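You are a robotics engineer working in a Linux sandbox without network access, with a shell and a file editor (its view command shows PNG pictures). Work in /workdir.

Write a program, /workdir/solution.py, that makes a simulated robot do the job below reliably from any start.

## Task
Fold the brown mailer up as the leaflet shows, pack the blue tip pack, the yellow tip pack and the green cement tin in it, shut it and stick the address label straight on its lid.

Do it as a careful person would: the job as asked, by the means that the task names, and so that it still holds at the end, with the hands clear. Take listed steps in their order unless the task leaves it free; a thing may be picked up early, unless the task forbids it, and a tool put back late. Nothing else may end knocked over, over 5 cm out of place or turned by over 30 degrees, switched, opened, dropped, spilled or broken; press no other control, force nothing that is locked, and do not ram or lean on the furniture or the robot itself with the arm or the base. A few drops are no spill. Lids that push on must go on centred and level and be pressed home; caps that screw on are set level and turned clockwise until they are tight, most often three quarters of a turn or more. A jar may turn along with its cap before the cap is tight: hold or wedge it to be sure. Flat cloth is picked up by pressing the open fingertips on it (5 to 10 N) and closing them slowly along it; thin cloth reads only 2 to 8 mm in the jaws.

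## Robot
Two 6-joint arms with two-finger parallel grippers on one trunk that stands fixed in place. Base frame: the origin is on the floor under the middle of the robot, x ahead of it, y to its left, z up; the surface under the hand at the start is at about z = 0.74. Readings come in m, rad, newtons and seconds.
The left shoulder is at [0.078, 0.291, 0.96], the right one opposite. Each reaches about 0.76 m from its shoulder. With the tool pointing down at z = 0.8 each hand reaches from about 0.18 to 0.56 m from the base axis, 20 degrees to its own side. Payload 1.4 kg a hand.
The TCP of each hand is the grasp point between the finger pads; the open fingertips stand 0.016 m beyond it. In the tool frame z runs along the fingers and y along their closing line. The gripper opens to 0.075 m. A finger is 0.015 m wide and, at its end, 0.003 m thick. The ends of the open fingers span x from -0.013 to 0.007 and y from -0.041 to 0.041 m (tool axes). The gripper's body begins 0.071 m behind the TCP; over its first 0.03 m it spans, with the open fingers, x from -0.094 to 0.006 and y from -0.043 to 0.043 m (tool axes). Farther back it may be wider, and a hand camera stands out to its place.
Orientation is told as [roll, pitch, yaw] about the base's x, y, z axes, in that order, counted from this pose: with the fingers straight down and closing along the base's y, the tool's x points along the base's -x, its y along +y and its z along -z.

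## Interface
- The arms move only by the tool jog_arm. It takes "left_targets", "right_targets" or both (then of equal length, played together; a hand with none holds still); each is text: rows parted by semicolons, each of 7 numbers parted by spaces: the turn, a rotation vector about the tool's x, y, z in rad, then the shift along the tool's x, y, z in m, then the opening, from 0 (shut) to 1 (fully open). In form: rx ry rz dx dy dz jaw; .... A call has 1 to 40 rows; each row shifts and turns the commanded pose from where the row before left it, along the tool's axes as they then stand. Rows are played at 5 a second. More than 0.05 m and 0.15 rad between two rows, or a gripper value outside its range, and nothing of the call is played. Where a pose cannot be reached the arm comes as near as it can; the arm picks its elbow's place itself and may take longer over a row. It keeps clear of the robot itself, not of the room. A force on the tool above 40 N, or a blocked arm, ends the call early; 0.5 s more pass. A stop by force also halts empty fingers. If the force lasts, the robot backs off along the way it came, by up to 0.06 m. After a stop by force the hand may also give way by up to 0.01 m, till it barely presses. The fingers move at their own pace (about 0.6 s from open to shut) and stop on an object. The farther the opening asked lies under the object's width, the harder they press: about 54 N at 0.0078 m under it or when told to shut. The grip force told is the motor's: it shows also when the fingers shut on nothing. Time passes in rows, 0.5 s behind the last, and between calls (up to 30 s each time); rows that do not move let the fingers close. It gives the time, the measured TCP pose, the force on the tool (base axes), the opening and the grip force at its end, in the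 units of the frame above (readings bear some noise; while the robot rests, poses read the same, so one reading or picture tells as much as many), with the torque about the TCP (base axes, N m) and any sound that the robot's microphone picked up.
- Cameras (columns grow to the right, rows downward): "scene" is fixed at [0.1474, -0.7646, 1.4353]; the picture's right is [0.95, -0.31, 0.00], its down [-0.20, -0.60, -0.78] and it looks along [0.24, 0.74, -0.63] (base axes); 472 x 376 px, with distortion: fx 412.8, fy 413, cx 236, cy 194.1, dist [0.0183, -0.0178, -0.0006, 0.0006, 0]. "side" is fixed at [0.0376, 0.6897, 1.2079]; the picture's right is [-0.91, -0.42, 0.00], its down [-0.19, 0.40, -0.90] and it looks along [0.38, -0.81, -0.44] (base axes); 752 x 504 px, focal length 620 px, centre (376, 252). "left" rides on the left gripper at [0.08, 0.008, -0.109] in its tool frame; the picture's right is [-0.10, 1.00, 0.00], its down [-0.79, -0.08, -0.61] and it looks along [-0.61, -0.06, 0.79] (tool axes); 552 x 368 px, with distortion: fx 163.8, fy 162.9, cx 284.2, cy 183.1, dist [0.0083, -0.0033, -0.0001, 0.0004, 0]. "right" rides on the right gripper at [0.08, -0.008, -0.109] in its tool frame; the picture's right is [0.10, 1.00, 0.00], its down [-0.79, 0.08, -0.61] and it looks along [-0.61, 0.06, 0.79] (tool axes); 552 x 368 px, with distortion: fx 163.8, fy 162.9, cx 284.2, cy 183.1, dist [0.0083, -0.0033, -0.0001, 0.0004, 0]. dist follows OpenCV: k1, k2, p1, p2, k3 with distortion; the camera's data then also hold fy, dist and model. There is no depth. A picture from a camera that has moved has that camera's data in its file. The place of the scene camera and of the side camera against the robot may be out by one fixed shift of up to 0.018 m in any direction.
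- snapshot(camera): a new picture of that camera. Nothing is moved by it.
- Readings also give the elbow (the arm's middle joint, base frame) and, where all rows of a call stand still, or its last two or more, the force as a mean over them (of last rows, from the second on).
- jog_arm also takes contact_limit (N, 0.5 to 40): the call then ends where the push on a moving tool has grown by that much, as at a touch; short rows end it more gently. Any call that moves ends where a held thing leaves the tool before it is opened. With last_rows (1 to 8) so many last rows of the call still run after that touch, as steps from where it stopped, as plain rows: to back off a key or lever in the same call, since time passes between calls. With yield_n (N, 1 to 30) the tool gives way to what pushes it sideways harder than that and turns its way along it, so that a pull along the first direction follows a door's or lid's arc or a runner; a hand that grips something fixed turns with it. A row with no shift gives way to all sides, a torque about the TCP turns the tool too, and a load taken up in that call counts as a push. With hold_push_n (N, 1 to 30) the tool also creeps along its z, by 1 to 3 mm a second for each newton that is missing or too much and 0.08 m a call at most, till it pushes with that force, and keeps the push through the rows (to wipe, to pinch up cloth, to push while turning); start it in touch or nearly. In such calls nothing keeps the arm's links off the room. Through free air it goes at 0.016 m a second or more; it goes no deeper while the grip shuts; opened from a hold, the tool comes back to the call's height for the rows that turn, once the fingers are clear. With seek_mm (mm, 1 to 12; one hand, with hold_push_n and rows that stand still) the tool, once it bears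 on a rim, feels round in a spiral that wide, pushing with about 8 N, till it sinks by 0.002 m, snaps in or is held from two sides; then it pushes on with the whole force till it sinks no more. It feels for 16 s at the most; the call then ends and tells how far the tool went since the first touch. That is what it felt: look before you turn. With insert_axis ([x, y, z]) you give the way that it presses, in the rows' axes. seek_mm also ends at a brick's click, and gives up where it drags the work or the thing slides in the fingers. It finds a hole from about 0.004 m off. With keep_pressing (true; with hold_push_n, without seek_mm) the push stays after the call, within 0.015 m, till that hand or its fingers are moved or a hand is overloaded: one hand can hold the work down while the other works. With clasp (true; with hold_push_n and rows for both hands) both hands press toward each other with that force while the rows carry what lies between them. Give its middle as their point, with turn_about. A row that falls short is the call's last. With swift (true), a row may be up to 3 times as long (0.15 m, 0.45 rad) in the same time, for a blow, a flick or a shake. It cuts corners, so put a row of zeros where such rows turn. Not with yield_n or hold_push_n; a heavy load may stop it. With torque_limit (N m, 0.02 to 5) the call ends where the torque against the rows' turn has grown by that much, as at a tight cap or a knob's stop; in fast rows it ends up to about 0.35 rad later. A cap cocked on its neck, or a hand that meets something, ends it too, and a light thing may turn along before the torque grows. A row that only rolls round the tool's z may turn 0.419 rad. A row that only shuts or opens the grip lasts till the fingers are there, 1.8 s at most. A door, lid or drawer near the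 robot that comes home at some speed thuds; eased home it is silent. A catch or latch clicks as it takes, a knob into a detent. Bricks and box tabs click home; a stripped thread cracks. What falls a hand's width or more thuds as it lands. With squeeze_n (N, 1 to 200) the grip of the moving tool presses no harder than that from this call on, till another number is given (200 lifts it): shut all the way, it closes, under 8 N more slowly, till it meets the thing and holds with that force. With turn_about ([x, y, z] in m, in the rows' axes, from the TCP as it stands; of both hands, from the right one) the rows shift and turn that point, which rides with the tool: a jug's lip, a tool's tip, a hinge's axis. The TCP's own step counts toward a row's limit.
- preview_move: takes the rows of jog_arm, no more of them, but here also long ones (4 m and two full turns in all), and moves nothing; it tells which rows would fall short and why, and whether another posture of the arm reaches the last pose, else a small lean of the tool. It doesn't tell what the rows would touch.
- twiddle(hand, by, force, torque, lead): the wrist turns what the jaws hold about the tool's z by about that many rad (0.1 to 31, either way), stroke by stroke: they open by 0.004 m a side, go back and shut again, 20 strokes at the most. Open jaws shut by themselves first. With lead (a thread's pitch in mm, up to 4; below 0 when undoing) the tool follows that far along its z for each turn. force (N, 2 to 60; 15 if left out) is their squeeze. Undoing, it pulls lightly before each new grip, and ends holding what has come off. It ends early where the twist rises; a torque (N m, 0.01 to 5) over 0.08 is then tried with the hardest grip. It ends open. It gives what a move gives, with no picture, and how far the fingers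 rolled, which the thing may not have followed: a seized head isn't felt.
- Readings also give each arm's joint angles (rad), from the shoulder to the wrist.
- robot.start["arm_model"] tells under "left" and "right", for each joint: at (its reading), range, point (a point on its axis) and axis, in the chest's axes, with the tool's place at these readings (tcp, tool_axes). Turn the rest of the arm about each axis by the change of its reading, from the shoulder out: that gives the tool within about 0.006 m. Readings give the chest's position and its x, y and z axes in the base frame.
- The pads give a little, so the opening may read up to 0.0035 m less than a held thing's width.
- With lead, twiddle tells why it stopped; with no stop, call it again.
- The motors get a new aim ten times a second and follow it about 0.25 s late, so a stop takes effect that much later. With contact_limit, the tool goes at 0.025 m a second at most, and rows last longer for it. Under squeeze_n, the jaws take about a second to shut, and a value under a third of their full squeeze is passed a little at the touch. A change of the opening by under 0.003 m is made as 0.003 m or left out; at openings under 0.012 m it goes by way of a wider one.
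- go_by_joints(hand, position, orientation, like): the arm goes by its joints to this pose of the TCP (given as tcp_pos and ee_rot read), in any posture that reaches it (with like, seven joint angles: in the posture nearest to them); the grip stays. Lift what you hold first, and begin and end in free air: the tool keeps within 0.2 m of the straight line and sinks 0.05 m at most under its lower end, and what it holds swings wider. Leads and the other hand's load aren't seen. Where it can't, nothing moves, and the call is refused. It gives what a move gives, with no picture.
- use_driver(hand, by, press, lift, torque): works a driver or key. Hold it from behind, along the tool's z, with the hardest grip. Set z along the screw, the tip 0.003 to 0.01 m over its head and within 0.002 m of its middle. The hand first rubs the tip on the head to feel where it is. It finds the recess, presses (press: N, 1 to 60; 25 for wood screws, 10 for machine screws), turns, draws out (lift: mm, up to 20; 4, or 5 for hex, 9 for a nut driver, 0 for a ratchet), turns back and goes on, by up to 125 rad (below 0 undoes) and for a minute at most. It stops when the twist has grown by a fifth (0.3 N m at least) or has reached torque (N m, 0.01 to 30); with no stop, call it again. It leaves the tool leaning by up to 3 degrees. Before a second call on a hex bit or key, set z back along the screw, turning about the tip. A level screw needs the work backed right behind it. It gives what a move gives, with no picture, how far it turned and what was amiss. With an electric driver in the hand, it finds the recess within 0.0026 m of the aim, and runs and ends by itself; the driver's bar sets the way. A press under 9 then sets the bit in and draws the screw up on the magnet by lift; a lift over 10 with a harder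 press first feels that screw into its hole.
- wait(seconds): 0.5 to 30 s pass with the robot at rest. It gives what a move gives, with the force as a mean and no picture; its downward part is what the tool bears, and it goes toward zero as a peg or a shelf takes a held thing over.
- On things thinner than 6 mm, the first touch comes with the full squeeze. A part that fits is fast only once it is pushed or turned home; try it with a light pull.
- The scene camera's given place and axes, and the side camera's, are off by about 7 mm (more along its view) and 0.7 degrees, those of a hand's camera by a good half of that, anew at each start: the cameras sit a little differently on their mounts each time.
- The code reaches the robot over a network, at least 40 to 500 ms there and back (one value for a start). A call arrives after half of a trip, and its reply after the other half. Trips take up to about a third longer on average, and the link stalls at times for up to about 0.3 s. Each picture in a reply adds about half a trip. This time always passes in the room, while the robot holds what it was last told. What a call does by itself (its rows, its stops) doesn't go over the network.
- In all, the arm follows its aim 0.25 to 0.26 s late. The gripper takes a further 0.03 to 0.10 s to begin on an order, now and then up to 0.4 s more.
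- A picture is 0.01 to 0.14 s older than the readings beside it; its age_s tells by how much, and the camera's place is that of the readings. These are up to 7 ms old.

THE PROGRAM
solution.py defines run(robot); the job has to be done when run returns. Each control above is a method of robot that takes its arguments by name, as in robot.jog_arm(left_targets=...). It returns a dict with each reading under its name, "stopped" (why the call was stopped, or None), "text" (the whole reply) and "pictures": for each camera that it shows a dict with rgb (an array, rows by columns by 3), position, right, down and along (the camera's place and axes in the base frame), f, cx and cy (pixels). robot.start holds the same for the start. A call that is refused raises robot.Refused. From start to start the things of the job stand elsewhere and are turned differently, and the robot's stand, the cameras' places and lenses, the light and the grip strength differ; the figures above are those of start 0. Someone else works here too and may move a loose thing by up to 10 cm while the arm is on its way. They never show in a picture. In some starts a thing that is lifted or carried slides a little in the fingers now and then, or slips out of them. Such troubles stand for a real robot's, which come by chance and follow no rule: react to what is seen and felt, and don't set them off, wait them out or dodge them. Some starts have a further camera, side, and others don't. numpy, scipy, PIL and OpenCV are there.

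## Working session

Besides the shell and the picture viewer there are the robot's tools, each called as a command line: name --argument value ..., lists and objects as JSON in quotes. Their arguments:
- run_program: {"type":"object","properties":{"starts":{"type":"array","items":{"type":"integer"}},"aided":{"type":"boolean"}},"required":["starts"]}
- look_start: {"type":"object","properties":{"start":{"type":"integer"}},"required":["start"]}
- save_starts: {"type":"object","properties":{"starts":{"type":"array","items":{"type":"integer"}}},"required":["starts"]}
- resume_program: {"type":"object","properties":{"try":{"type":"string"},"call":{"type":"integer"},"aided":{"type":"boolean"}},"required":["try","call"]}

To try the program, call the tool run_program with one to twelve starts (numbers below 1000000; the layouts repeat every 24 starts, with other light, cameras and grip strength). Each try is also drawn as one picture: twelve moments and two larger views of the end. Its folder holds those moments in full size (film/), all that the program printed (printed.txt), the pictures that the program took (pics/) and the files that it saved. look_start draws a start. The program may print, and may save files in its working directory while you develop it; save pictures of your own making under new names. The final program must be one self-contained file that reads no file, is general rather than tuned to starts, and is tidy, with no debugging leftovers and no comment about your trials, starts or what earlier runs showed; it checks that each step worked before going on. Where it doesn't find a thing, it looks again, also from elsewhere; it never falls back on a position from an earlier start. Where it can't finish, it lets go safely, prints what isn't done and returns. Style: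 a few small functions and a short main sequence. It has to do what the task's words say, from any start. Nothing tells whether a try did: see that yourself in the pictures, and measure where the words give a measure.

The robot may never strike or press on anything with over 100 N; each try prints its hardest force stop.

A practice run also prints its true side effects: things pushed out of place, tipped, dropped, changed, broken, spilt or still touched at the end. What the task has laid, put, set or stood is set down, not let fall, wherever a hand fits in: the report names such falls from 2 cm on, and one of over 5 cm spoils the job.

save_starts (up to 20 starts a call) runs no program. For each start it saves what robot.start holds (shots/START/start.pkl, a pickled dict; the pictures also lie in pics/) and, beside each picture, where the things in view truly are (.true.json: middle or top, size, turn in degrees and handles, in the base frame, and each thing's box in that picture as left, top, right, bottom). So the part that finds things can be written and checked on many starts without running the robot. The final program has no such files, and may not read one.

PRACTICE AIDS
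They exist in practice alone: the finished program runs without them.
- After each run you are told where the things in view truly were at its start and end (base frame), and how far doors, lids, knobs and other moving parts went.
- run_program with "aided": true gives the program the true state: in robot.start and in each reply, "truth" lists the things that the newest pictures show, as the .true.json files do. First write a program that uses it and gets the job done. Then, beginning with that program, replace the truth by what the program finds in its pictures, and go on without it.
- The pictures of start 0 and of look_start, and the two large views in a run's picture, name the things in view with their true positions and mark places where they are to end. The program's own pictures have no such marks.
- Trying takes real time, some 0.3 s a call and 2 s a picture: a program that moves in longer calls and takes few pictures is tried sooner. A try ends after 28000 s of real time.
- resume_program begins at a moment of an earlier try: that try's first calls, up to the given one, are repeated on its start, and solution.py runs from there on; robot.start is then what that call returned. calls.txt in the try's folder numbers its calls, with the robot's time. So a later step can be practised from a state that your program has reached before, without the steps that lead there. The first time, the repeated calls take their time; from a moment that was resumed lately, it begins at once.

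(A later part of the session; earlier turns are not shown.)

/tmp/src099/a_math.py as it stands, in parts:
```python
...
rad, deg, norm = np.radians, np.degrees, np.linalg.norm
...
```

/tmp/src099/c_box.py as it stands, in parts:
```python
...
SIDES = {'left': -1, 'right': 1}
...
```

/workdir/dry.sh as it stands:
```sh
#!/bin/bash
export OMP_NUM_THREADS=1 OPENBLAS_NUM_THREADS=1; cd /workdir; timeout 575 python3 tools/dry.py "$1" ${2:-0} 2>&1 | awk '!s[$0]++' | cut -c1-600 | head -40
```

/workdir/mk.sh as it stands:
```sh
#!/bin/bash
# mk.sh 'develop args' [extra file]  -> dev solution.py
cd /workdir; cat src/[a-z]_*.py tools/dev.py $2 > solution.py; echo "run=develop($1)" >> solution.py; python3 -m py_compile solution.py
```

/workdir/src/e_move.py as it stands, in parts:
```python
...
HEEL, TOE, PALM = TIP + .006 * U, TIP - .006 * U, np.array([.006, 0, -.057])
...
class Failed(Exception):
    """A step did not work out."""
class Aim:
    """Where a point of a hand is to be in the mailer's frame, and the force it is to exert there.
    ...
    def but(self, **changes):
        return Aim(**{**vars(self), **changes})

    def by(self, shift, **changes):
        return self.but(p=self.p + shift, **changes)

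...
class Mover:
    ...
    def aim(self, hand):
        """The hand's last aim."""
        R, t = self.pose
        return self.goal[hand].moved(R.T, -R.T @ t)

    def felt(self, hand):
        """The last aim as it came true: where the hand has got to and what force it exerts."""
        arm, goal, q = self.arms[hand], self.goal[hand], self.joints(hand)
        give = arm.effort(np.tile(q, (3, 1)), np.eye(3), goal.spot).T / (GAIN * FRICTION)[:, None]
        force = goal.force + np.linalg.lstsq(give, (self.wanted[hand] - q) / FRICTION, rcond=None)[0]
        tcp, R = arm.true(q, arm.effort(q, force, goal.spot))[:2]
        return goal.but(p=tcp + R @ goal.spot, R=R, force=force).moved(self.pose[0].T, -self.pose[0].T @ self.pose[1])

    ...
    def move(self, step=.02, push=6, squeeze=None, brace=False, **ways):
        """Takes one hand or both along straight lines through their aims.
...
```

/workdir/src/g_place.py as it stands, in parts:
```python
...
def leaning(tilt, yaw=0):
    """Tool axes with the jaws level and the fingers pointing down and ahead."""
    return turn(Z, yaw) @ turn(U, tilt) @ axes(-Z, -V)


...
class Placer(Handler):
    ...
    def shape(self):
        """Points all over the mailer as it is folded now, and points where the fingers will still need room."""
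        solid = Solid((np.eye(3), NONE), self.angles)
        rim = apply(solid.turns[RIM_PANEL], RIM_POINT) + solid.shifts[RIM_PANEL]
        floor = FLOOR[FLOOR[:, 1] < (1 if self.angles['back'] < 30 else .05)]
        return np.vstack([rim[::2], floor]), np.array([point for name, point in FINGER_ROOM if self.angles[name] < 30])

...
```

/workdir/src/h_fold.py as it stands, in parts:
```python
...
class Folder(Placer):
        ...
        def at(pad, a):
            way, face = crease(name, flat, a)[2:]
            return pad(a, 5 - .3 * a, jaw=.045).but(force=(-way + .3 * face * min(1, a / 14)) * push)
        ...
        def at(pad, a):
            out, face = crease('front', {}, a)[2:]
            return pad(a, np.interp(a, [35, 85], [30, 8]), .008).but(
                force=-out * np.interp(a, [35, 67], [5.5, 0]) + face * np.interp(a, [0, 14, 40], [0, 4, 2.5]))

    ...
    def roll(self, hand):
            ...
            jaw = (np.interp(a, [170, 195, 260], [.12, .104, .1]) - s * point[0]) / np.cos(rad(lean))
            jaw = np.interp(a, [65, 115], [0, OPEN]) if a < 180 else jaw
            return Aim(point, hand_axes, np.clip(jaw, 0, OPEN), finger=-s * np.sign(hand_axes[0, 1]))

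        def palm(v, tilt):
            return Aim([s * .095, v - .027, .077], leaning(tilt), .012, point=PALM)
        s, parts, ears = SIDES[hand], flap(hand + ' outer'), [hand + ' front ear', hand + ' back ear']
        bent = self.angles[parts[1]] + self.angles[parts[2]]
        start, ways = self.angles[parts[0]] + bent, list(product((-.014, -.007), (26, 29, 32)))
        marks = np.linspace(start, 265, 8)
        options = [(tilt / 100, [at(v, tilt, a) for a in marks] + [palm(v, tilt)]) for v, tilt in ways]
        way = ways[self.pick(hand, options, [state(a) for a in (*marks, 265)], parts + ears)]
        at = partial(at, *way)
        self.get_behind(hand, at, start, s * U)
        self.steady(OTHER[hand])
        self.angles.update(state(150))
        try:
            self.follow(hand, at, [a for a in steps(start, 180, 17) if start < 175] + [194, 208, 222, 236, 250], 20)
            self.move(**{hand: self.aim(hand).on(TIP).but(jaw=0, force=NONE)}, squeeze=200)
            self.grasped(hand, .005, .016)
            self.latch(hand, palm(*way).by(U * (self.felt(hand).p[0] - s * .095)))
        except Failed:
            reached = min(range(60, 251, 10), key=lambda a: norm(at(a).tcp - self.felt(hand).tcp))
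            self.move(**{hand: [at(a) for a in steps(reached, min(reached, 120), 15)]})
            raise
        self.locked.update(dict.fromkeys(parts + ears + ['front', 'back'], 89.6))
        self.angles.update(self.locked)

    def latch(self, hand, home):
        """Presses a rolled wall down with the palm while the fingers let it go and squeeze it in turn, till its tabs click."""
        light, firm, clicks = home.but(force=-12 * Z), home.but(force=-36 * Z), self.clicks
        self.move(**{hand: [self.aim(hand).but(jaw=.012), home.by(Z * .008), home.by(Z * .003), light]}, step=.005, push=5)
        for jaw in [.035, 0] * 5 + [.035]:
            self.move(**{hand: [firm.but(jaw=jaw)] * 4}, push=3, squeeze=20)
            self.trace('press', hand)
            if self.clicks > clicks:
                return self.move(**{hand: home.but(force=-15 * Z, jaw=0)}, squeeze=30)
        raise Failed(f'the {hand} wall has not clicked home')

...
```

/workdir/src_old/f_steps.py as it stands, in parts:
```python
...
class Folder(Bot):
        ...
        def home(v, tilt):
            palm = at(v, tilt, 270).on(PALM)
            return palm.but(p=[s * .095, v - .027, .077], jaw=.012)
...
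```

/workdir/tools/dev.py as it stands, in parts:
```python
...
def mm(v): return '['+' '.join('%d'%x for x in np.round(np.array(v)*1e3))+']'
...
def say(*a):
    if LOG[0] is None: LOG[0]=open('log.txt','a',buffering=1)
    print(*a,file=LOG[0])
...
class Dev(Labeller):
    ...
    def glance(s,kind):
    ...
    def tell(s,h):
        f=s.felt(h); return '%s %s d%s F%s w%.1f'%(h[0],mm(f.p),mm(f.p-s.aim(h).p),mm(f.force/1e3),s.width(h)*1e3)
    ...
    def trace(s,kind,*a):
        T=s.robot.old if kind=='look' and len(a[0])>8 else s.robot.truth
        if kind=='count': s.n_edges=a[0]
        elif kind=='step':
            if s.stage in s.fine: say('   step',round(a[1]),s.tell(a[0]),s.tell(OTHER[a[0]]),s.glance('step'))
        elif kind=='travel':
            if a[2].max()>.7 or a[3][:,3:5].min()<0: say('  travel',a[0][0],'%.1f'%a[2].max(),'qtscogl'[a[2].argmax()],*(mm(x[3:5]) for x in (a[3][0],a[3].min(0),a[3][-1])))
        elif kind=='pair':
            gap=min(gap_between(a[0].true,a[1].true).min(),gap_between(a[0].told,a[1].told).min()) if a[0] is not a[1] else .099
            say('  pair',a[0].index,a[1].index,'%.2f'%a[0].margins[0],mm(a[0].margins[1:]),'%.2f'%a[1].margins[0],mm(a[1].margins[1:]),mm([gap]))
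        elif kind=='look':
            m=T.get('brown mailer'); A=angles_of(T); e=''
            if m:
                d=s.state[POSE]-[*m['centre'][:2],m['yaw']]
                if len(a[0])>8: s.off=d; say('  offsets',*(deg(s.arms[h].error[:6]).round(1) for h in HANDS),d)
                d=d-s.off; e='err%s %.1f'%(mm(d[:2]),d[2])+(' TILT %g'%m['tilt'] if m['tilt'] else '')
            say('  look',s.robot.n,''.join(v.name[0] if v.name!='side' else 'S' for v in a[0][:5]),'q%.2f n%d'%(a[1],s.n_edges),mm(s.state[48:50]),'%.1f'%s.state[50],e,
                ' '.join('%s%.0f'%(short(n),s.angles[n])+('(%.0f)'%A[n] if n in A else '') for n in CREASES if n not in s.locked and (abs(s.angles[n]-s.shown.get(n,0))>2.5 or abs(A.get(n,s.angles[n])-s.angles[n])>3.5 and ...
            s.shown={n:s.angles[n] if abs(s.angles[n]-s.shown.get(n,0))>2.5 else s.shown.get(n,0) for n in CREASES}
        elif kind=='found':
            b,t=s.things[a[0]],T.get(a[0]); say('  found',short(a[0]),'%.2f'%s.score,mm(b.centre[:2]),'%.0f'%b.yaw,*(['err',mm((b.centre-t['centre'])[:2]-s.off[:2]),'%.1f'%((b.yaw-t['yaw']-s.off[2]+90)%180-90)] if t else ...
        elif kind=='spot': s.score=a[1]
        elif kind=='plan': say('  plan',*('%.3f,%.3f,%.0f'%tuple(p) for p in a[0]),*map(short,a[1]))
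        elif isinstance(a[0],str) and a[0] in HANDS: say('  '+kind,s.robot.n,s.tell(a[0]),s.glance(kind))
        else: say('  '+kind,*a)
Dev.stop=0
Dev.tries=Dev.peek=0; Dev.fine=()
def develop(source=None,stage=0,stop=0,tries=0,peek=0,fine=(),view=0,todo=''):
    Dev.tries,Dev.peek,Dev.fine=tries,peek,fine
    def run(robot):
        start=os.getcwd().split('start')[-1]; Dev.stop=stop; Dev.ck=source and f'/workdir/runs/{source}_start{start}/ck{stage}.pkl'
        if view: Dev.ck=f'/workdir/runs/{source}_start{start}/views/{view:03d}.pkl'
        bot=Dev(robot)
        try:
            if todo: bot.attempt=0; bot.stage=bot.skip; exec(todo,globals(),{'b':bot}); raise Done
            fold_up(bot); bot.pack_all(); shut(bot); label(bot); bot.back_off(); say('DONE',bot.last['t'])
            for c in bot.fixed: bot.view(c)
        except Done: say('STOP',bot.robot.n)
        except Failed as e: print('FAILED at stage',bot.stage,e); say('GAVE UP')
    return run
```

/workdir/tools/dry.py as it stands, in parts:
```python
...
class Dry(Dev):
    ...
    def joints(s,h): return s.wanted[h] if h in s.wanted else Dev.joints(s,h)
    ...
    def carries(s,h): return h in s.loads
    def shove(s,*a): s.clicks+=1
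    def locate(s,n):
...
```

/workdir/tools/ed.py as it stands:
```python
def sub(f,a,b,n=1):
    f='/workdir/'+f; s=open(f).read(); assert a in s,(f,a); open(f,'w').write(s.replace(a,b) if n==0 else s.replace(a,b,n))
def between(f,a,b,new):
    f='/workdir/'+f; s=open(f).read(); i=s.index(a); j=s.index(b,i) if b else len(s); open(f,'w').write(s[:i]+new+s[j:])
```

resume_program --try "101_start31" --call 307 --aided true

```text
start 31: the program ran to its end; ended at 620 s after 87 calls; force stops 0; side effects: parcel right front ear is still touched; parcel right back ear is still touched; picture: runs/112_start31/film.png
truly, at the start (base frame, m): brown mailer middle [0.448, -0.046, 0.741], turned -83.0 degrees; blue tip pack middle [0.739, 0.276, 0.749], turned 151.0 degrees; brown mailer inside top [0.452, -0.046, 0.743], turned -83.0 degrees; yellow tip pack middle [0.545, 0.288, 0.749], turned -36.0 degrees; green cement tin middle [0.619, 0.181, 0.748], turned 79.0 degrees; address label middle [0.617, -0.38, 0.815], turned -65.0 degrees; brown mailer right front ear middle [0.373, -0.177, 0.741], turned to -0.0 degrees (shut 90.0, open 0.0); brown mailer front wall middle [0.356, -0.058, 0.741], turned to -0.0 degrees (shut 90.0, open 0.0); brown mailer right outer wall middle [0.466, -0.18, 0.741], turned to -0.0 degrees (shut 90.0, open 0.0); brown mailer right wall top middle [0.471, -0.22, 0.741], turned to 0.0 degrees (shut 90.0, open 0.0); brown mailer left front ear middle [0.342, 0.061, 0.741], turned to -0.0 degrees (shut 90.0, open 0.0); brown mailer right inner wall middle [0.476, -0.259, 0.741], turned to 0.0 degrees (shut 90.0, open 0.0); brown mailer right back ear middle [0.555, -0.154, 0.741], turned to 0.0 degrees (shut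 90.0, open 0.0); brown mailer left outer wall middle [0.431, 0.087, 0.741], turned to -0.0 degrees (shut 90.0, open 0.0); brown mailer back wall middle [0.54, -0.034, 0.741], turned to -0.0 degrees (shut 90.0, open 0.0); brown mailer left wall top middle [0.425, 0.127, 0.741], turned to 0.0 degrees (shut 90.0, open 0.0)
truly, at the end (base frame, m): brown mailer middle [0.411, -0.009, 0.742], turned -88.0 degrees; blue tip pack middle [0.739, 0.276, 0.749], turned 151.0 degrees; yellow tip pack middle [0.545, 0.288, 0.749], turned -36.0 degrees; green cement tin middle [0.619, 0.181, 0.748], turned 79.0 degrees; address label middle [0.617, -0.38, 0.815], turned -65.0 degrees; brown mailer right front ear middle [0.38, -0.106, 0.778], turned to 87.4 degrees (shut 90.0, open 0.0); brown mailer right outer wall middle [0.414, -0.138, 0.762], turned to 35.0 degrees (shut 90.0, open 0.0); brown mailer right back ear middle [0.447, -0.105, 0.778], turned to 87.0 degrees (shut 90.0, open 0.0); brown mailer left inner wall middle [0.408, 0.099, 0.815], turned to 74.3 degrees (shut 90.0, open 0.0); brown mailer right wall top middle [0.415, -0.17, 0.785], turned to 1.9 degrees (shut 90.0, open 0.0); brown mailer left wall top middle [0.407, 0.134, 0.803], turned to 40.9 degrees (shut 90.0, open 0.0); brown mailer left lid wing middle [0.471, 0.106, 0.87], turned to 0.1 degrees (shut 90.0, open 0.0); brown mailer left front ear middle [0.375, 0.087, 0.779], turned to 84.1 degrees (shut 90.0, open 0.0); brown mailer left outer wall middle [0.407, 0.112, 0.771], turned to 51.6 degrees (shut 90.0, open 0.0); brown mailer right inner wall middle [0.416, -0.191, 0.818], turned to 22.3 degrees (shut 90.0, open 0.0); brown mailer left back ear middle [0.441, 0.087, 0.779], turned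 to 88.2 degrees (shut 90.0, open 0.0)
truly, parts that move: brown mailer right front ear turns from 90 (shut) to 0 (open) degrees: -0 at the start, -0 to 88 on the way, 87.4 at the end; brown mailer front wall turns from 90 (shut) to 0 (open) degrees: -0 at the start, -0 to 87 on the way, 87 at the end; brown mailer right outer wall turns from 90 (shut) to 0 (open) degrees: -0 at the start, -0 to 37 on the way, 35 at the end; brown mailer right wall top turns from 90 (shut) to 0 (open) degrees: 0 at the start, 0 to 1.9 on the way, 1.9 at the end; brown mailer left front ear turns from 90 (shut) to 0 (open) degrees: -0 at the start, -0 to 92.3 on the way, 84.1 at the end; brown mailer right inner wall turns from 90 (shut) to 0 (open) degrees: 0 at the start, 0 to 22.3 on the way, 22.3 at the end; brown mailer right back ear turns from 90 (shut) to 0 (open) degrees: 0 at the start, 0 to 89.5 on the way, 87 at the end; brown mailer left outer wall turns from 90 (shut) to 0 (open) degrees: -0 at the start, -0 to 90.5 on the way, 51.6 at the end
FAILED at stage 12 the left wall has not clicked home
```

```bash
cd /workdir && cut -c1-200 runs/112_start31/log.txt | sed 's/ tilt0//' | grep -v "^   step" ; grep "^   step" runs/112_start31/log.txt | sed 's/.*tilt0//' | sed -n '2~3p'
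```

```text
== 12 close_side left call 307 t 480.1
  pair 18 0 0.16 [38 132 8 89] 0.46 [237 123 137 257] [318]
  look 310 l q0.90 n126 [412 -12] -90.4 err[1 0] -0.7 
  pinch 311 l [-94 90 26] d[1 -1 2] F[0 0 0] w2.2 | [413 -9 741] -90 FR71 lbe89 lfe81 li21 lo37 rbe90
  swung 313 l [-102 18 43] d[-1 -2 2] F[1 2 -9] w2.2 | [413 -9 741] -90 BA44 FR71 lbe74 lfe81 li21 lo37 rbe90
  pair 17 0 0.59 [42 101 8 159] 0.83 [38 134 -6 136] [104]
  look 316 r q0.95 n84 [411 -11] -90.2 err[1 2] -0.5 BA44(44) lbe77(74)
  pinch 317 r [96 66 41] d[0 1 -1] F[0 0 0] w2.2 | [413 -9 741] -90 BA44 FR71 lbe74 lfe81 li21 lo37 rbe87
  swung 320 r [97 20 37] d[-1 1 0] F[0 -1 -5] w2.2 | [413 -9 741] -90 BA87 FR71 lbe81 li21 lo37 rbe82 rfe82
  look 323 ls q0.86 n236 [410 -12] -90.5 err[-1 1] -0.8 BA86(87) lbe77(81) rbe84(82)
  pair 1 0 0.84 [89 162 7 173] 0.73 [42 80 -6 234] [42]
  look 325 l q0.97 n192 [411 -13] -90.2 err[0 0] -0.5 
  on 326 l [-102 -33 74] d[0 1 1] F[0 0 -5] w45.0 | [413 -9 741] -90 BA87 FR72 lbe81 lfe80 li21 lo37 rbe82 rfe82
  both 328 l [-100 22 72] d[1 1 2] F[0 0 -14] w45.4 | [413 -9 741] -90 BA87 FR87 lbe80 lfe82 li21 lo34 rbe82 rfe82
  pinch 330 r [96 3 27] d[-1 0 -1] F[0 0 1] w2.2 | [413 -9 741] -90 BA87 FR87 lbe80 lfe81 li21 lo34 rbe86 rfe86
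  look 336 lsS q0.84 n415 [410 -13] -89.9 err[0 0] -0.2 FR86(87) lbe77(80) lo34 rfe89(87) rbe89(87)
  pair 2 0 0.61 [41 64 3 151] 0.94 [48 79 -7 233] [53]
  look 339 l q0.92 n134 [412 -12] -89.5 err[2 1] 0.2 
  steady 340 r [98 2 28] d[-1 2 0] F[1 -1 -11] w2.2 | [413 -9 742] -89 BA87 FR87 li22 lo34 rbe87 rfe87
  follow 250 l [-74 -14 36] d[1 0 3] F[-1 1 -3] w26.6 | [413 -9 741] -90 BA87 FR87 lbe90 lfe90 li137 lo90 lt19 rbe87 rfe87
  pinch 369 l [-95 -15 35] d[-7 -1 2] F[1 1 -2] w8.3 | [413 -9 742] -89 BA87 FR87 lbe90 lfe90 li124 lo90 lt55 rbe87 rfe87
  press 372 l [-89 -54 67] d[6 -13 -10] F[-3 1 -32] w34.9 | [416 -11 741] -91 BA87 FR87 lbe89 lfe89 li90 lo89 lt72 rbe88 rfe87
  press 374 l [-95 -54 67] d[0 -13 -10] F[-2 2 -32] w18.0 | [416 -11 741] -91 BA87 FR87 lbe92 lfe92 li104 lo90 lt70 rbe88 rfe88
  press 376 l [-90 -54 67] d[4 -13 -10] F[-3 2 -31] w34.6 | [416 -11 741] -91 BA87 FR87 lbe89 lfe89 li91 lo89 lt72 rbe88 rfe88
  press 378 l [-95 -56 66] d[0 -15 -11] F[-2 2 -32] w19.8 | [416 -11 741] -91 BA87 FR87 lbe92 lfe92 li104 lo90 lt70 rbe88 rfe88
  press 380 l [-92 -54 67] d[3 -13 -10] F[-2 2 -31] w34.6 | [416 -11 741] -91 BA87 FR87 lbe89 lfe89 li93 lo89 lt72 rbe88 rfe88
  press 382 l [-96 -56 66] d[-1 -15 -11] F[-2 2 -32] w20.9 | [416 -11 741] -91 BA87 FR87 lbe92 lfe92 li105 lo90 lt70 rbe88 rfe88
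  press 384 l [-94 -55 66] d[1 -14 -11] F[-2 2 -32] w34.6 | [416 -11 741] -91 BA87 FR87 lbe89 lfe89 li94 lo89 lt72 rbe88 rfe88
  press 386 l [-97 -56 67] d[-2 -15 -10] F[-2 3 -32] w22.0 | [416 -11 741] -91 BA87 FR87 lbe92 lfe92 li106 lo90 lt70 rbe88 rfe88
  press 388 l [-93 -55 67] d[1 -14 -10] F[-2 2 -31] w34.9 | [416 -11 741] -91 BA87 FR87 lbe89 lfe89 li95 lo89 lt71 rbe88 rfe88
  press 390 l [-97 -55 67] d[-2 -14 -10] F[-1 2 -32] w23.0 | [416 -11 741] -91 BA87 FR87 lbe92 lfe92 li106 lo90 lt69 rbe88 rfe88
  press 392 l [-95 -55 67] d[-1 -14 -10] F[-2 2 -32] w35.3 | [416 -11 741] -91 BA87 FR87 lbe89 lfe89 li97 lo89 lt71 rbe88 rfe88
  FAILED 394 the left wall has not clicked home
GAVE UP
 BA87 FR87 li31 lo60 lt4 rbe87 rfe87
 BA87 FR87 lfe89 li44 lo85 lt8 rbe87 rfe87
 BA87 FR87 lbe90 lfe90 li75 lo90 lt14 rbe87 rfe87
 BA87 FR87 lbe89 lfe89 li123 lo87 lt12 rbe87 rfe87
```

```bash
cd /workdir && ls runs/112_start31/pics | tail -22 | tr '\n' ' '; python3 - <<'EOF'
import cv2,glob,numpy as np
fs=[glob.glob('/workdir/runs/112_start31/peek/%d_*'%n)[0] for n in (369,372,374)]
cv2.imwrite('v/m.png',np.hstack([cv2.resize(cv2.imread(f)[40:330,40:330],None,fx=1.8,fy=1.8,interpolation=cv2.INTER_CUBIC) for f in fs]))
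EOF
grep -h "step" runs/09*_start11/log.txt | grep -o "[lr] \[[-0-9 ]*\] d\[[-0-9 ]*\] F\[[-0-9 ]* -2[0-9]\]" | head -5
```

```text
416_side.json 416_side.png 418_side.json 418_side.png 420_side.json 420_side.png 422_side.json 422_side.png 424_side.json 424_side.png 427_side.json 427_side.png 429_side.json 429_side.png 431_side.json 431_side.png 433_side.json 433_side.png 435_side.json 435_side.png 438_side.json 438_side.png Traceback (most recent call last):
  File "<stdin>", line 2, in <module>
IndexError: list index out of range
```

View /workdir/v/m.png

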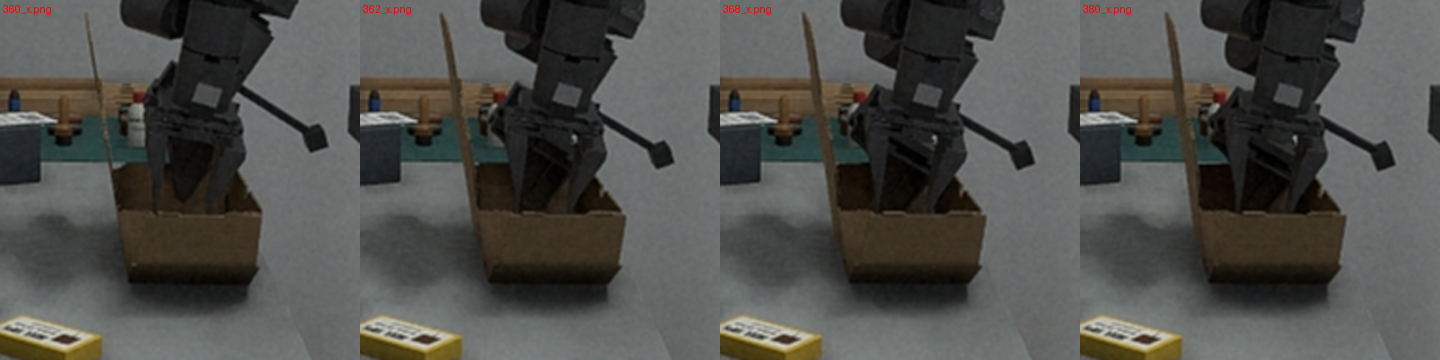

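```bash
cd /workdir && cat > tools/pk.py <<'EOF'
# pk.py RUN START n,n,n [scale] [x0 y0 x1 y1] : peeks (first at or after n) -> v/m.png
import cv2,glob,sys,numpy as np
a=sys.argv; fs=sorted(glob.glob(f'/workdir/runs/{a[1]}_start{a[2]}/peek/*.png'),key=lambda f:int(f.split('/')[-1].split('_')[0]))
k=float(a[4]) if len(a)>4 else 1; x0,y0,x1,y1=map(int,a[5:9]) if len(a)>5 else (0,0,360,360); ims=[]
for n in map(int,a[3].split(',')):
    f=next(f for f in fs if int(f.split('/')[-1].split('_')[0])>=n); im=cv2.imread(f)[y0:y1,x0:x1]
    im=(255*(im/255.)**.7).astype(np.uint8); im=cv2.resize(im,None,fx=k,fy=k,interpolation=cv2.INTER_CUBIC); cv2.putText(im,f.split('/')[-1][:-4],(3,14),0,.5,(0,0,255)); ims.append(im)
c=max(1,1500//ims[0].shape[1]); ims+=[ims[0]*0]*(-len(ims)%c if len(ims)>c else 0)
cv2.imwrite('/workdir/v/m.png',np.vstack([np.hstack(ims[i:i+c]) for i in range(0,len(ims),c)]))
EOF
python3 tools/pk.py 112 31 369,372,374 2 70 70 320 320; grep -h "^ *step" runs/10[1-3]*/log.txt | grep -o "[lr] \[[-0-9 ]*\] d\[[-0-9 ]*\] F\[[-0-9 ]* -[12][0-9]\]" | sort -t F -k2 | awk 'NR%25==0' | head
```

```text
l [-101 22 72] d[-1 3 3] F[0 0 -13]
```

View /workdir/v/m.png

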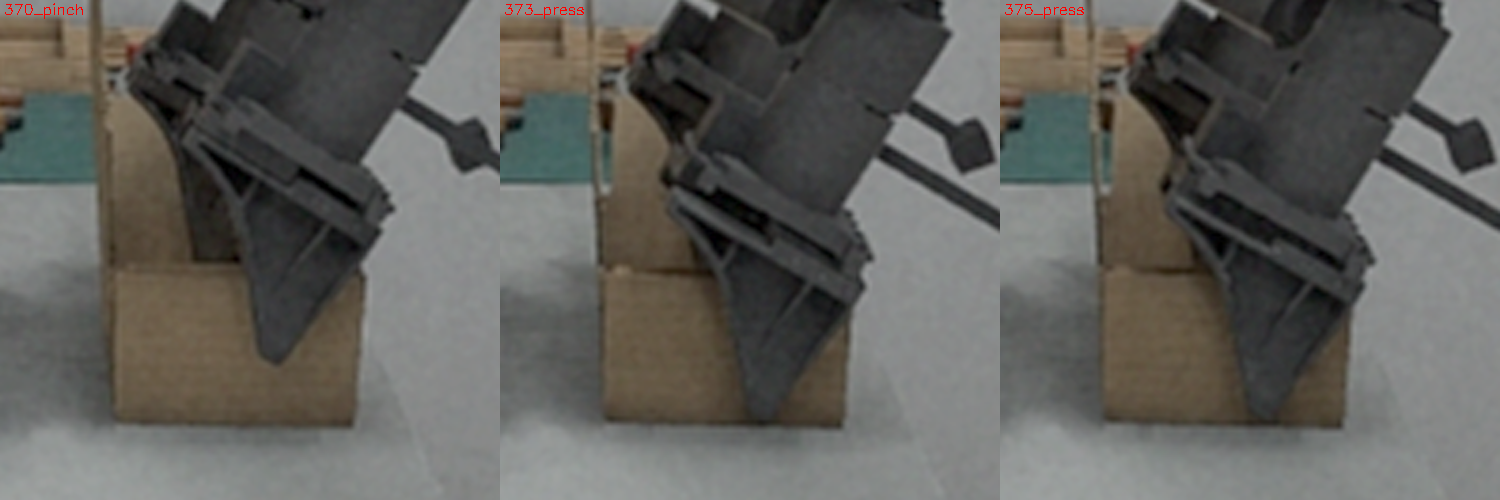

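```bash
cd /workdir && grep -h "press \|click\|pinch.* w[89]" runs/101_start25/log.txt runs/09*_start11/log.txt runs/101_start2[467]/log.txt runs/101_start3[136]/log.txt | cut -c1-150 | sed 's/ tilt0//; s/[lr][bf]e[0-9]* *//g' | head -50
```

```text
  pinch 421 r [95 -6 36] d[8 1 3] F[-2 1 -3] w8.3 | [403 -13 742] -89 ri123 ro90 rt56 lo32
  press 424 r [95 -39 66] d[0 -5 -11] F[2 -2 -28] w9.6 | [408 -12 741] -86 ro90 ri109 rt71 lo30
  press 427 r [95 -40 65] d[0 -6 -12] F[2 -2 -28] w9.3 | [408 -12 741] -86 ro90 ri104 rt76 lo30
  NOTE 429 heard: click, click
  pinch 454 l [-95 -12 30] d[-8 -5 -3] F[1 1 -1] w8.3 
  press 456 l [-96 -45 68] d[-1 -11 -9] F[-2 1 -32] w9.0 
  NOTE 457 heard: click, click
  pinch 321 r [95 -8 34] d[8 -1 1] F[-1 1 -1] w8.2
  press 323 r [98 -44 68] d[3 -10 -9] F[1 0 -32] w8.6
  NOTE 325 heard: click, click
  press 325 r [98 -44 66] d[2 -10 -11] F[1 0 -31] w9.3
  pinch 347 l [-93 -12 24] d[-6 -5 -9] F[0 -1 3] w8.4
  press 349 l [-92 -47 68] d[2 -13 -9] F[-2 2 -33] w8.7
  press 352 l [-91 -46 68] d[2 -12 -9] F[-2 1 -32] w8.7
  NOTE 353 heard: click, click
  pinch 361 r [99 -13 46] d[4 -3 -4] F[0 0 1] w8.7
  pinch 360 r [99 -14 46] d[4 -4 -4] F[0 0 1] w8.7
  pinch 360 r [98 -13 47] d[3 -3 -3] F[0 0 1] w8.7
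```

```bash
cd /workdir && sed -i 's/    def shove(s,\*a): s.clicks+=1/    def latch(s,h,home): s.move(**{h:home.but(force=-36*Z,jaw=.035)}); s.move(**{h:home.but(force=-15*Z,jaw=0)})/' tools/dry.py && cat > exp/x.py <<'EOF'

def show(b,hand,tag):
    f=b.felt(hand); z=f.R[:,2]; g=b.glance('x').split(); lag=b.arms[hand].joints(*b.command[hand][:2])-b.joints(hand)
    say(' ',tag,b.tell(hand),'lean %.1f tilt %.1f'%tuple(deg(np.arcsin(z[:2]))),np.round(b.last[hand+'_wrist_force']),mm(lag),*sorted(x for x in g if x[:2] in(hand[0]+'t',hand[0]+'i',hand[0]+'o') or 'tilt' in x and x!='tilt0'),*g[1:5])
def latch(b,hand='left'):
    b.fine=(); b.peek=1; s=SIDES[hand]; b.stage=12; u=b.felt(hand).p[0]
    def P(F,jaw,inw=0,ahead=0,deep=0,tilt=32,v=-.034): return Aim([u,v,.077-deep], leaning(tilt), jaw, -F*Z-s*U*inw+V*ahead,PALM)
    b.move(**{hand: [b.aim(hand).but(jaw=.012), P(0,.012,deep=-.008),P(0,.012,deep=-.003), P(12,.012)]}, step=.005, push=5); show(b,hand,'on')
    for a in (12,.035),(20,.035),(26,.035),(32,.035),(32,.035,0,4,.008),(32,.035,0,4,.014),(8,.02),(0,.02,0,0,-.006,42,-.03),(20,.035,0,0,0,42,-.03),(32,.035,0,3,0,42,-.03),(32,.035,0,4,.01,42,-.03):
        b.move(**{hand:[P(*a)]*3},push=3,step=.004); show(b,hand,a)
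        if b.clicks: break
    raise Done
EOF
./mk.sh "source='112',view=370,todo='latch(b)'" exp/x.py; grep -n "^41[0-9]" runs/112_start31/calls.txt | head -3; wc -l runs/112_start31/calls.txt; sed -n 366,373p runs/112_start31/calls.txt
```

```text
394 runs/112_start31/calls.txt
366 545.1 s jog_arm
367 545.2 s snapshot
368 545.3 s snapshot
369 546.6 s jog_arm
370 546.6 s snapshot
371 549.6 s jog_arm
372 552.4 s jog_arm
373 552.4 s snapshot
```

resume_program --try "112_start31" --call 370 --aided true

```text
start 31: the program ran to its end; ended at 574 s after 28 calls; force stops 1, the hardest at 42 N; side effects: parcel right front ear is still touched; parcel right back ear is still touched; parcel left inner is still touched; picture: runs/113_start31/film.png
truly, at the start (base frame, m): brown mailer middle [0.448, -0.046, 0.741], turned -83.0 degrees; blue tip pack middle [0.739, 0.276, 0.749], turned 151.0 degrees; brown mailer inside top [0.452, -0.046, 0.743], turned -83.0 degrees; yellow tip pack middle [0.545, 0.288, 0.749], turned -36.0 degrees; green cement tin middle [0.619, 0.181, 0.748], turned 79.0 degrees; address label middle [0.617, -0.38, 0.815], turned -65.0 degrees; brown mailer right front ear middle [0.373, -0.177, 0.741], turned to -0.0 degrees (shut 90.0, open 0.0); brown mailer front wall middle [0.356, -0.058, 0.741], turned to -0.0 degrees (shut 90.0, open 0.0); brown mailer right outer wall middle [0.466, -0.18, 0.741], turned to -0.0 degrees (shut 90.0, open 0.0); brown mailer right wall top middle [0.471, -0.22, 0.741], turned to 0.0 degrees (shut 90.0, open 0.0); brown mailer left front ear middle [0.342, 0.061, 0.741], turned to -0.0 degrees (shut 90.0, open 0.0); brown mailer right inner wall middle [0.476, -0.259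, 0.741], turned to 0.0 degrees (shut 90.0, open 0.0); brown mailer right back ear middle [0.555, -0.154, 0.741], turned to 0.0 degrees (shut 90.0, open 0.0); brown mailer left outer wall middle [0.431, 0.087, 0.741], turned to -0.0 degrees (shut 90.0, open 0.0); brown mailer back wall middle [0.54, -0.034, 0.741], turned to -0.0 degrees (shut 90.0, open 0.0); brown mailer left wall top middle [0.425, 0.127, 0.741], turned to 0.0 degrees (shut 90.0, open 0.0)
truly, at the end (base frame, m): brown mailer middle [0.419, -0.013, 0.742], turned -91.0 degrees; blue tip pack middle [0.739, 0.276, 0.749], turned 151.0 degrees; brown mailer inside top [0.423, -0.013, 0.743], turned -91.0 degrees; yellow tip pack middle [0.545, 0.288, 0.749], turned -36.0 degrees; green cement tin middle [0.619, 0.181, 0.748], turned 79.0 degrees; address label middle [0.617, -0.38, 0.815], turned -65.0 degrees; brown mailer left outer wall middle [0.42, 0.086, 0.778], turned to 89.6 degrees (shut 90.0, open 0.0); brown mailer left inner wall middle [0.42, 0.076, 0.781], turned to 104.7 degrees (shut 90.0, open 0.0); brown mailer right front ear middle [0.384, -0.107, 0.778], turned to 89.2 degrees (shut 90.0, open 0.0); brown mailer left front ear middle [0.387, 0.083, 0.778], turned to 89.5 degrees (shut 90.0, open 0.0); brown mailer left back ear middle [0.453, 0.082, 0.778], turned to 89.5 degrees (shut 90.0, open 0.0); brown mailer right outer wall middle [0.416, -0.141, 0.763], turned to 35.0 degrees (shut 90.0, open 0.0); brown mailer right back ear middle [0.45, -0.109, 0.778], turned to 89.3 degrees (shut 90.0, open 0.0); brown mailer left wall top middle [0.42, 0.083, 0.816], turned to 70.0 degrees (shut 90.0, open 0.0); brown mailer right wall top middle [0.415, -0.174, 0.786], turned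 to 1.9 degrees (shut 90.0, open 0.0); brown mailer right inner wall middle [0.415, -0.195, 0.819], turned to 22.3 degrees (shut 90.0, open 0.0)
truly, parts that move: brown mailer right front ear turns from 90 (shut) to 0 (open) degrees: -0 at the start, -0 to 89.2 on the way, 89.2 at the end; brown mailer front wall turns from 90 (shut) to 0 (open) degrees: -0 at the start, -0 to 87 on the way, 87 at the end; brown mailer right outer wall turns from 90 (shut) to 0 (open) degrees: -0 at the start, -0 to 37 on the way, 35 at the end; brown mailer right wall top turns from 90 (shut) to 0 (open) degrees: 0 at the start, 0 to 1.9 on the way, 1.9 at the end; brown mailer left front ear turns from 90 (shut) to 0 (open) degrees: -0 at the start, -0 to 90.1 on the way, 89.5 at the end; brown mailer right inner wall turns from 90 (shut) to 0 (open) degrees: 0 at the start, 0 to 22.3 on the way, 22.3 at the end; brown mailer right back ear turns from 90 (shut) to 0 (open) degrees: 0 at the start, 0 to 89.5 on the way, 89.3 at the end; brown mailer left outer wall turns from 90 (shut) to 0 (open) degrees: -0 at the start, -0 to 90.5 on the way, 89.6 at the end
FAILED at stage 12 a move was cut short: stopped in row 5 (left hand): the force on the tool passed its limit at 42 N (the readings are from after the stop); the commanded pose is now the measured one
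```

```bash
cd /workdir && cut -c1-200 runs/113_start31/log.txt; ls runs/113_start31/peek | tr '\n' ' '
```

```text
  on l [-94 -41 75] d[1 -7 -2] F[-1 2 -13] w10.8 lean 0.4 tilt 30.4 [ 2. -4. 13.] [-10 62 33 33 5 -3] li120 lo90 lt57 [416 -11 741] -91
  (12, 0.035) l [-87 -41 76] d[7 -7 -1] F[-2 2 -12] w34.9 lean 1.8 tilt 30.4 [-0. -2. 11.] [-13 53 36 43 23 -8] li107 lo89 lt55 [416 -11 741] -91
  (20, 0.035) l [-86 -41 74] d[8 -7 -3] F[-2 2 -19] w34.6 lean 1.6 tilt 30.5 [-1. -2. 18.] [-16 90 61 86 12 -12] li87 lo89 lt75 [416 -11 741] -91
  (26, 0.035) l [-87 -43 72] d[7 -9 -5] F[-2 2 -24] w34.6 lean 1.5 tilt 29.9 [-0. -4. 24.] [-16 113 75 110 11 -12] li72 lo89 lt90 [416 -11 741] -91
  (32, 0.035) l [-89 -44 68] d[6 -10 -9] F[-2 1 -28] w34.6 lean 1.2 tilt 29.6 [ 2. -3. 29.] [-16 132 87 139 7 -12] li72 lo89 lt90 [416 -11 741] -91
  (32, 0.035, 0, 4, 0.008) l [-87 -44 69] d[7 -10 0] F[-1 6 -34] w34.9 lean 1.2 tilt 30.4 [-3. -3. 32.] [-32 151 74 65 25 -12] li72 lo89 lt90 [416 -11 741] -91
  (32, 0.035, 0, 4, 0.014) l [-88 -44 69] d[7 -10 6] F[-1 8 -38] w34.9 lean 1.1 tilt 30.5 [-7. -2. 36.] [-32 167 75 45 20 -12] li72 lo89 lt90 [416 -11 741] -91
  NOTE 385 stopped in row 11 (left hand): the held thing left the tool; the commanded pose is now the measured one
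  anchor 387 left [0 -1 0] 0.7
  (8, 0.02) l [-92 -39 74] d[3 -5 -3] F[-2 1 -6] w19.8 lean 1.4 tilt 30.7 [ 2. -3.  2.] [-4 29 10 44 22 -1] li103 lo90 lt70 [417 -12 741] -91
  (0, 0.02, 0, 0, -0.006, 42, -0.03) l [-93 -32 82] d[2 -2 -1] F[-1 1 1] w20.2 lean 0.9 tilt 41.0 [ 1. -2. -2.] [1 -6 5 -10 21 -7] li104 lo90 lt70 [417 -12 742] -91
  (20, 0.035, 0, 0, 0, 42, -0.03) l [-94 -36 74] d[1 -6 -3] F[-1 1 -19] w35.3 lean 1.1 tilt 40.4 [ 0. -0. 21.] [-2 102 52 130 -10 -5] li104 lo90 lt71 [417 -12 741] -91
  (32, 0.035, 0, 3, 0, 42, -0.03) l [-96 -38 71] d[-1 -8 -6] F[-1 4 -30] w34.9 lean 0.4 tilt 39.5 [-4. -1. 28.] [-9 127 67 141 -9 -3] li104 lo90 lt71 [417 -12 741] -91
  NOTE 396 stopped in row 5 (left hand): the force on the tool passed its limit at 42 N (the readings are from after the stop); the commanded pose is now the measured one
  anchor 397 left [-1 -1 0] 0.8
  anchor 398 right [-1 -1 0] 1.5
GAVE UP
372_x.png 374_x.png 376_x.png 378_x.png 380_x.png 382_x.png 384_x.png 389_x.png 391_x.png 393_x.png 395_x.png 
```

```bash
cd /workdir
cat > /tmp/e.py <<'EOF'
from ed import *
f='src/h_fold.py'
between(f,"        light, firm, clicks = home","        raise Failed(f'the {hand} wall has not","""        light, firm, clicks = home.but(force=V - 9 * Z), home.but(force=3 * V - 34 * Z), self.clicks
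        over = home.but(force=2 * V)
        self.move(**{hand: [self.aim(hand).but(jaw=home.jaw), over.by(Z * .008), over.by(Z * .003), light]}, step=.005, push=5, brace=True)
        for squeeze in 7, 7, 25, 7, 200, 7:
            self.move(**{hand: [firm.but(jaw=.035)] * 3}, push=3)
            self.trace('wide', hand)
            if self.clicks == clicks:
                self.move(**{hand: [light.but(jaw=.02)] + [light.but(jaw=0)] * 6 + [firm.but(jaw=0)] * 2}, push=4, squeeze=squeeze)
                self.trace('shut', hand)
            if self.clicks > clicks:
                return self.move(**{hand: home.but(force=-13 * Z, jaw=0)}, squeeze=30)
""")
sub(f,"""        def palm(v, tilt):
            return Aim([s * .095, v - .027, .077], leaning(tilt), .012, point=PALM)""","""        def palm(tilt):
            return Aim([s * .095, -.032, .077], leaning(tilt), .014, point=PALM)""")
sub(f,"list(product((-.014, -.007), (26, 29, 32)))","list(product((-.007, -.014), (32, 35)))")
sub(f,"[(tilt / 100, [at(v, tilt, a) for a in marks] + [palm(v, tilt)]) for","[(tilt / 20 - 20 * v, [at(v, tilt, a) for a in marks] + [palm(tilt)]) for")
sub(f,"palm(*way).by(","palm(way[1]).by(")
f='tools/dev.py'
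sub(f,"if s.stage in s.fine: say('   step'","if s.stage in s.steps: say('   step'")
sub(f,"Dev.fine=()","Dev.fine=Dev.steps=()")
sub(f,"todo=''):\n    Dev.tries,Dev.peek,Dev.fine=tries,peek,fine","todo='',steps=()):\n    Dev.tries,Dev.peek,Dev.fine,Dev.steps=tries,peek,fine,steps")
sub(f,"bot.attempt=0; bot.stage=bot.skip;","bot.attempt=0; bot.stage=bot.skip-1;")
EOF
PYTHONPATH=tools python3 /tmp/e.py; ./dry.sh '[7]' 13 2>&1 | tail -3;  ./mk.sh "source='112',view=336,peek=1,todo='b.keeper=\"right\"; b.close_side(\"left\"); b.stage=13; b.close_last_side()'"
```

```text
7 (25s) .445,-.010,-90 .395,-.010,-90 
```

resume_program --try "112_start31" --call 336 --aided true

```text
start 31: the program ran to its end; ended at 599 s after 50 calls; force stops 0; side effects: parcel right front ear is still touched; parcel right back ear is still touched; picture: runs/114_start31/film.png
truly, at the start (base frame, m): brown mailer middle [0.448, -0.046, 0.741], turned -83.0 degrees; blue tip pack middle [0.739, 0.276, 0.749], turned 151.0 degrees; brown mailer inside top [0.452, -0.046, 0.743], turned -83.0 degrees; yellow tip pack middle [0.545, 0.288, 0.749], turned -36.0 degrees; green cement tin middle [0.619, 0.181, 0.748], turned 79.0 degrees; address label middle [0.617, -0.38, 0.815], turned -65.0 degrees; brown mailer right front ear middle [0.373, -0.177, 0.741], turned to -0.0 degrees (shut 90.0, open 0.0); brown mailer front wall middle [0.356, -0.058, 0.741], turned to -0.0 degrees (shut 90.0, open 0.0); brown mailer right outer wall middle [0.466, -0.18, 0.741], turned to -0.0 degrees (shut 90.0, open 0.0); brown mailer right wall top middle [0.471, -0.22, 0.741], turned to 0.0 degrees (shut 90.0, open 0.0); brown mailer left front ear middle [0.342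, 0.061, 0.741], turned to -0.0 degrees (shut 90.0, open 0.0); brown mailer right inner wall middle [0.476, -0.259, 0.741], turned to 0.0 degrees (shut 90.0, open 0.0); brown mailer right back ear middle [0.555, -0.154, 0.741], turned to 0.0 degrees (shut 90.0, open 0.0); brown mailer left outer wall middle [0.431, 0.087, 0.741], turned to -0.0 degrees (shut 90.0, open 0.0); brown mailer back wall middle [0.54, -0.034, 0.741], turned to -0.0 degrees (shut 90.0, open 0.0); brown mailer left wall top middle [0.425, 0.127, 0.741], turned to 0.0 degrees (shut 90.0, open 0.0)
truly, at the end (base frame, m): brown mailer middle [0.413, -0.01, 0.742], turned -91.0 degrees; blue tip pack middle [0.739, 0.276, 0.749], turned 151.0 degrees; yellow tip pack middle [0.545, 0.288, 0.749], turned -36.0 degrees; green cement tin middle [0.619, 0.181, 0.748], turned 79.0 degrees; address label middle [0.617, -0.38, 0.815], turned -65.0 degrees; brown mailer right front ear middle [0.379, -0.105, 0.778], turned to 89.5 degrees (shut 90.0, open 0.0); brown mailer right back ear middle [0.444, -0.106, 0.777], turned to 89.7 degrees (shut 90.0, open 0.0); brown mailer right outer wall middle [0.411, -0.141, 0.759], turned to 28.3 degrees (shut 90.0, open 0.0); brown mailer left inner wall middle [0.415, 0.098, 0.817], turned to 70.4 degrees (shut 90.0, open 0.0); brown mailer left wall top middle [0.415, 0.133, 0.804], turned to 42.5 degrees (shut 90.0, open 0.0); brown mailer right wall top middle [0.411, -0.176, 0.777], turned to 1.9 degrees (shut 90.0, open 0.0); brown mailer left lid wing middle [0.476, 0.102, 0.871], turned to 0.1 degrees (shut 90.0, open 0.0); brown mailer left front ear middle [0.382, 0.087, 0.779], turned to 84.6 degrees (shut 90.0, open 0.0); brown mailer left outer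 wall middle [0.415, 0.111, 0.772], turned to 51.4 degrees (shut 90.0, open 0.0); brown mailer left back ear middle [0.447, 0.085, 0.779], turned to 88.5 degrees (shut 90.0, open 0.0); brown mailer right inner wall middle [0.411, -0.201, 0.807], turned to 22.3 degrees (shut 90.0, open 0.0)
truly, parts that move: brown mailer right front ear turns from 90 (shut) to 0 (open) degrees: -0 at the start, -0 to 89.7 on the way, 89.5 at the end; brown mailer front wall turns from 90 (shut) to 0 (open) degrees: -0 at the start, -0 to 88.5 on the way, 87.4 at the end; brown mailer right outer wall turns from 90 (shut) to 0 (open) degrees: -0 at the start, -0 to 37 on the way, 28.3 at the end; brown mailer right wall top turns from 90 (shut) to 0 (open) degrees: 0 at the start, 0 to 1.9 on the way, 1.9 at the end; brown mailer left front ear turns from 90 (shut) to 0 (open) degrees: -0 at the start, -0 to 90.6 on the way, 84.6 at the end; brown mailer right inner wall turns from 90 (shut) to 0 (open) degrees: 0 at the start, 0 to 22.3 on the way, 22.3 at the end; brown mailer right back ear turns from 90 (shut) to 0 (open) degrees: 0 at the start, 0 to 90.7 on the way, 89.7 at the end; brown mailer left outer wall turns from 90 (shut) to 0 (open) degrees: -0 at the start, -0 to 90.4 on the way, 51.4 at the end
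FAILED at stage 12 the left wall has not clicked home
```

```bash
cd /workdir && cut -c1-200 runs/114_start31/log.txt | sed 's/ tilt0//'
```

```text
  pair 0 0 0.65 [41 71 4 151] 0.94 [48 79 -6 233] [52]
  look 339 l q0.92 n126 [412 -12] -89.2 err[2 1] 0.5 FR88(87) lo35 rfe89(87) rbe89(87)
  steady 340 r [97 3 28] d[-1 3 0] F[1 -1 -12] w2.2 | [413 -9 742] -89 BA87 FR87 li24 lo34 rbe87 rfe87
  NOTE 354 stopped in row 2 (left hand): the held thing left the tool; the commanded pose is now the measured one
  anchor 355 left [0 -3 0] 0.8
  anchor 356 right [0 1 0] 1.5
  follow 250 l [-92 -11 19] d[-18 -4 -14] F[-8 1 -5] w27.0 | [413 -8 741] -90 BA88 FR88 lbe90 lfe90 li122 lo90 lt58 rbe85 rfe85
  pinch 359 l [-96 -15 21] d[-9 -8 -12] F[0 -1 4] w8.3 | [411 -7 744] -89 tilt1 BA88 FR88 lbe90 lfe90 li121 lo90 lt59 rbe84 rfe84
  wide 362 l [-89 -43 67] d[7 -11 -10] F[-3 4 -29] w35.3 | [420 -11 741] -94 BA88 FR87 lbe89 lfe89 li83 lo89 lt78 rbe90 rfe89
  shut 364 l [-96 -43 67] d[1 -11 -10] F[-2 4 -30] w17.6 | [420 -11 741] -94 BA88 FR87 lbe90 lfe90 li102 lo90 lt71 rbe90 rfe89
  wide 366 l [-89 -43 67] d[7 -11 -10] F[-3 4 -29] w34.9 | [420 -11 741] -94 BA88 FR87 lbe90 lfe90 li101 lo90 lt73 rbe90 rfe89
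  shut 368 l [-96 -43 67] d[0 -11 -10] F[-2 4 -30] w15.1 | [420 -11 741] -94 BA88 FR87 lbe90 lfe90 li106 lo90 lt70 rbe90 rfe89
  wide 370 l [-88 -44 67] d[8 -12 -10] F[-3 4 -29] w34.6 | [420 -11 741] -94 BA88 FR87 lbe90 lfe90 li105 lo90 lt70 rbe90 rfe89
  shut 372 l [-98 -44 67] d[-1 -12 -10] F[-1 4 -31] w9.4 | [420 -11 742] -94 BA88 FR87 lbe90 lfe90 li109 lo90 lt72 rbe90 rfe90
  wide 374 l [-89 -44 67] d[8 -12 -10] F[-3 4 -30] w33.8 | [420 -11 741] -94 BA88 FR87 lbe90 lfe90 li92 lo90 lt69 rbe90 rfe89
  shut 376 l [-97 -43 67] d[-1 -11 -10] F[-1 4 -30] w10.8 | [420 -11 741] -94 BA88 FR87 lbe90 lfe90 li110 lo90 lt69 rbe90 rfe90
  wide 378 l [-89 -45 66] d[7 -13 -11] F[-3 5 -29] w34.2 | [420 -11 741] -94 BA88 FR87 lbe90 lfe90 li91 lo90 lt69 rbe90 rfe89
  shut 380 l [-98 -43 67] d[-2 -11 -10] F[-1 4 -31] w9.0 | [420 -12 742] -94 BA88 FR87 lbe90 lfe90 li111 lo90 lt70 rbe91 rfe90
  wide 382 l [-88 -44 67] d[8 -12 -10] F[-3 4 -30] w34.2 | [420 -11 741] -94 BA88 FR87 lbe90 lfe90 li91 lo90 lt70 rbe91 rfe90
  shut 384 l [-97 -43 67] d[-1 -11 -10] F[-1 4 -31] w11.5 | [420 -11 741] -94 BA88 FR87 lbe90 lfe90 li110 lo90 lt69 rbe91 rfe90
GAVE UP
```

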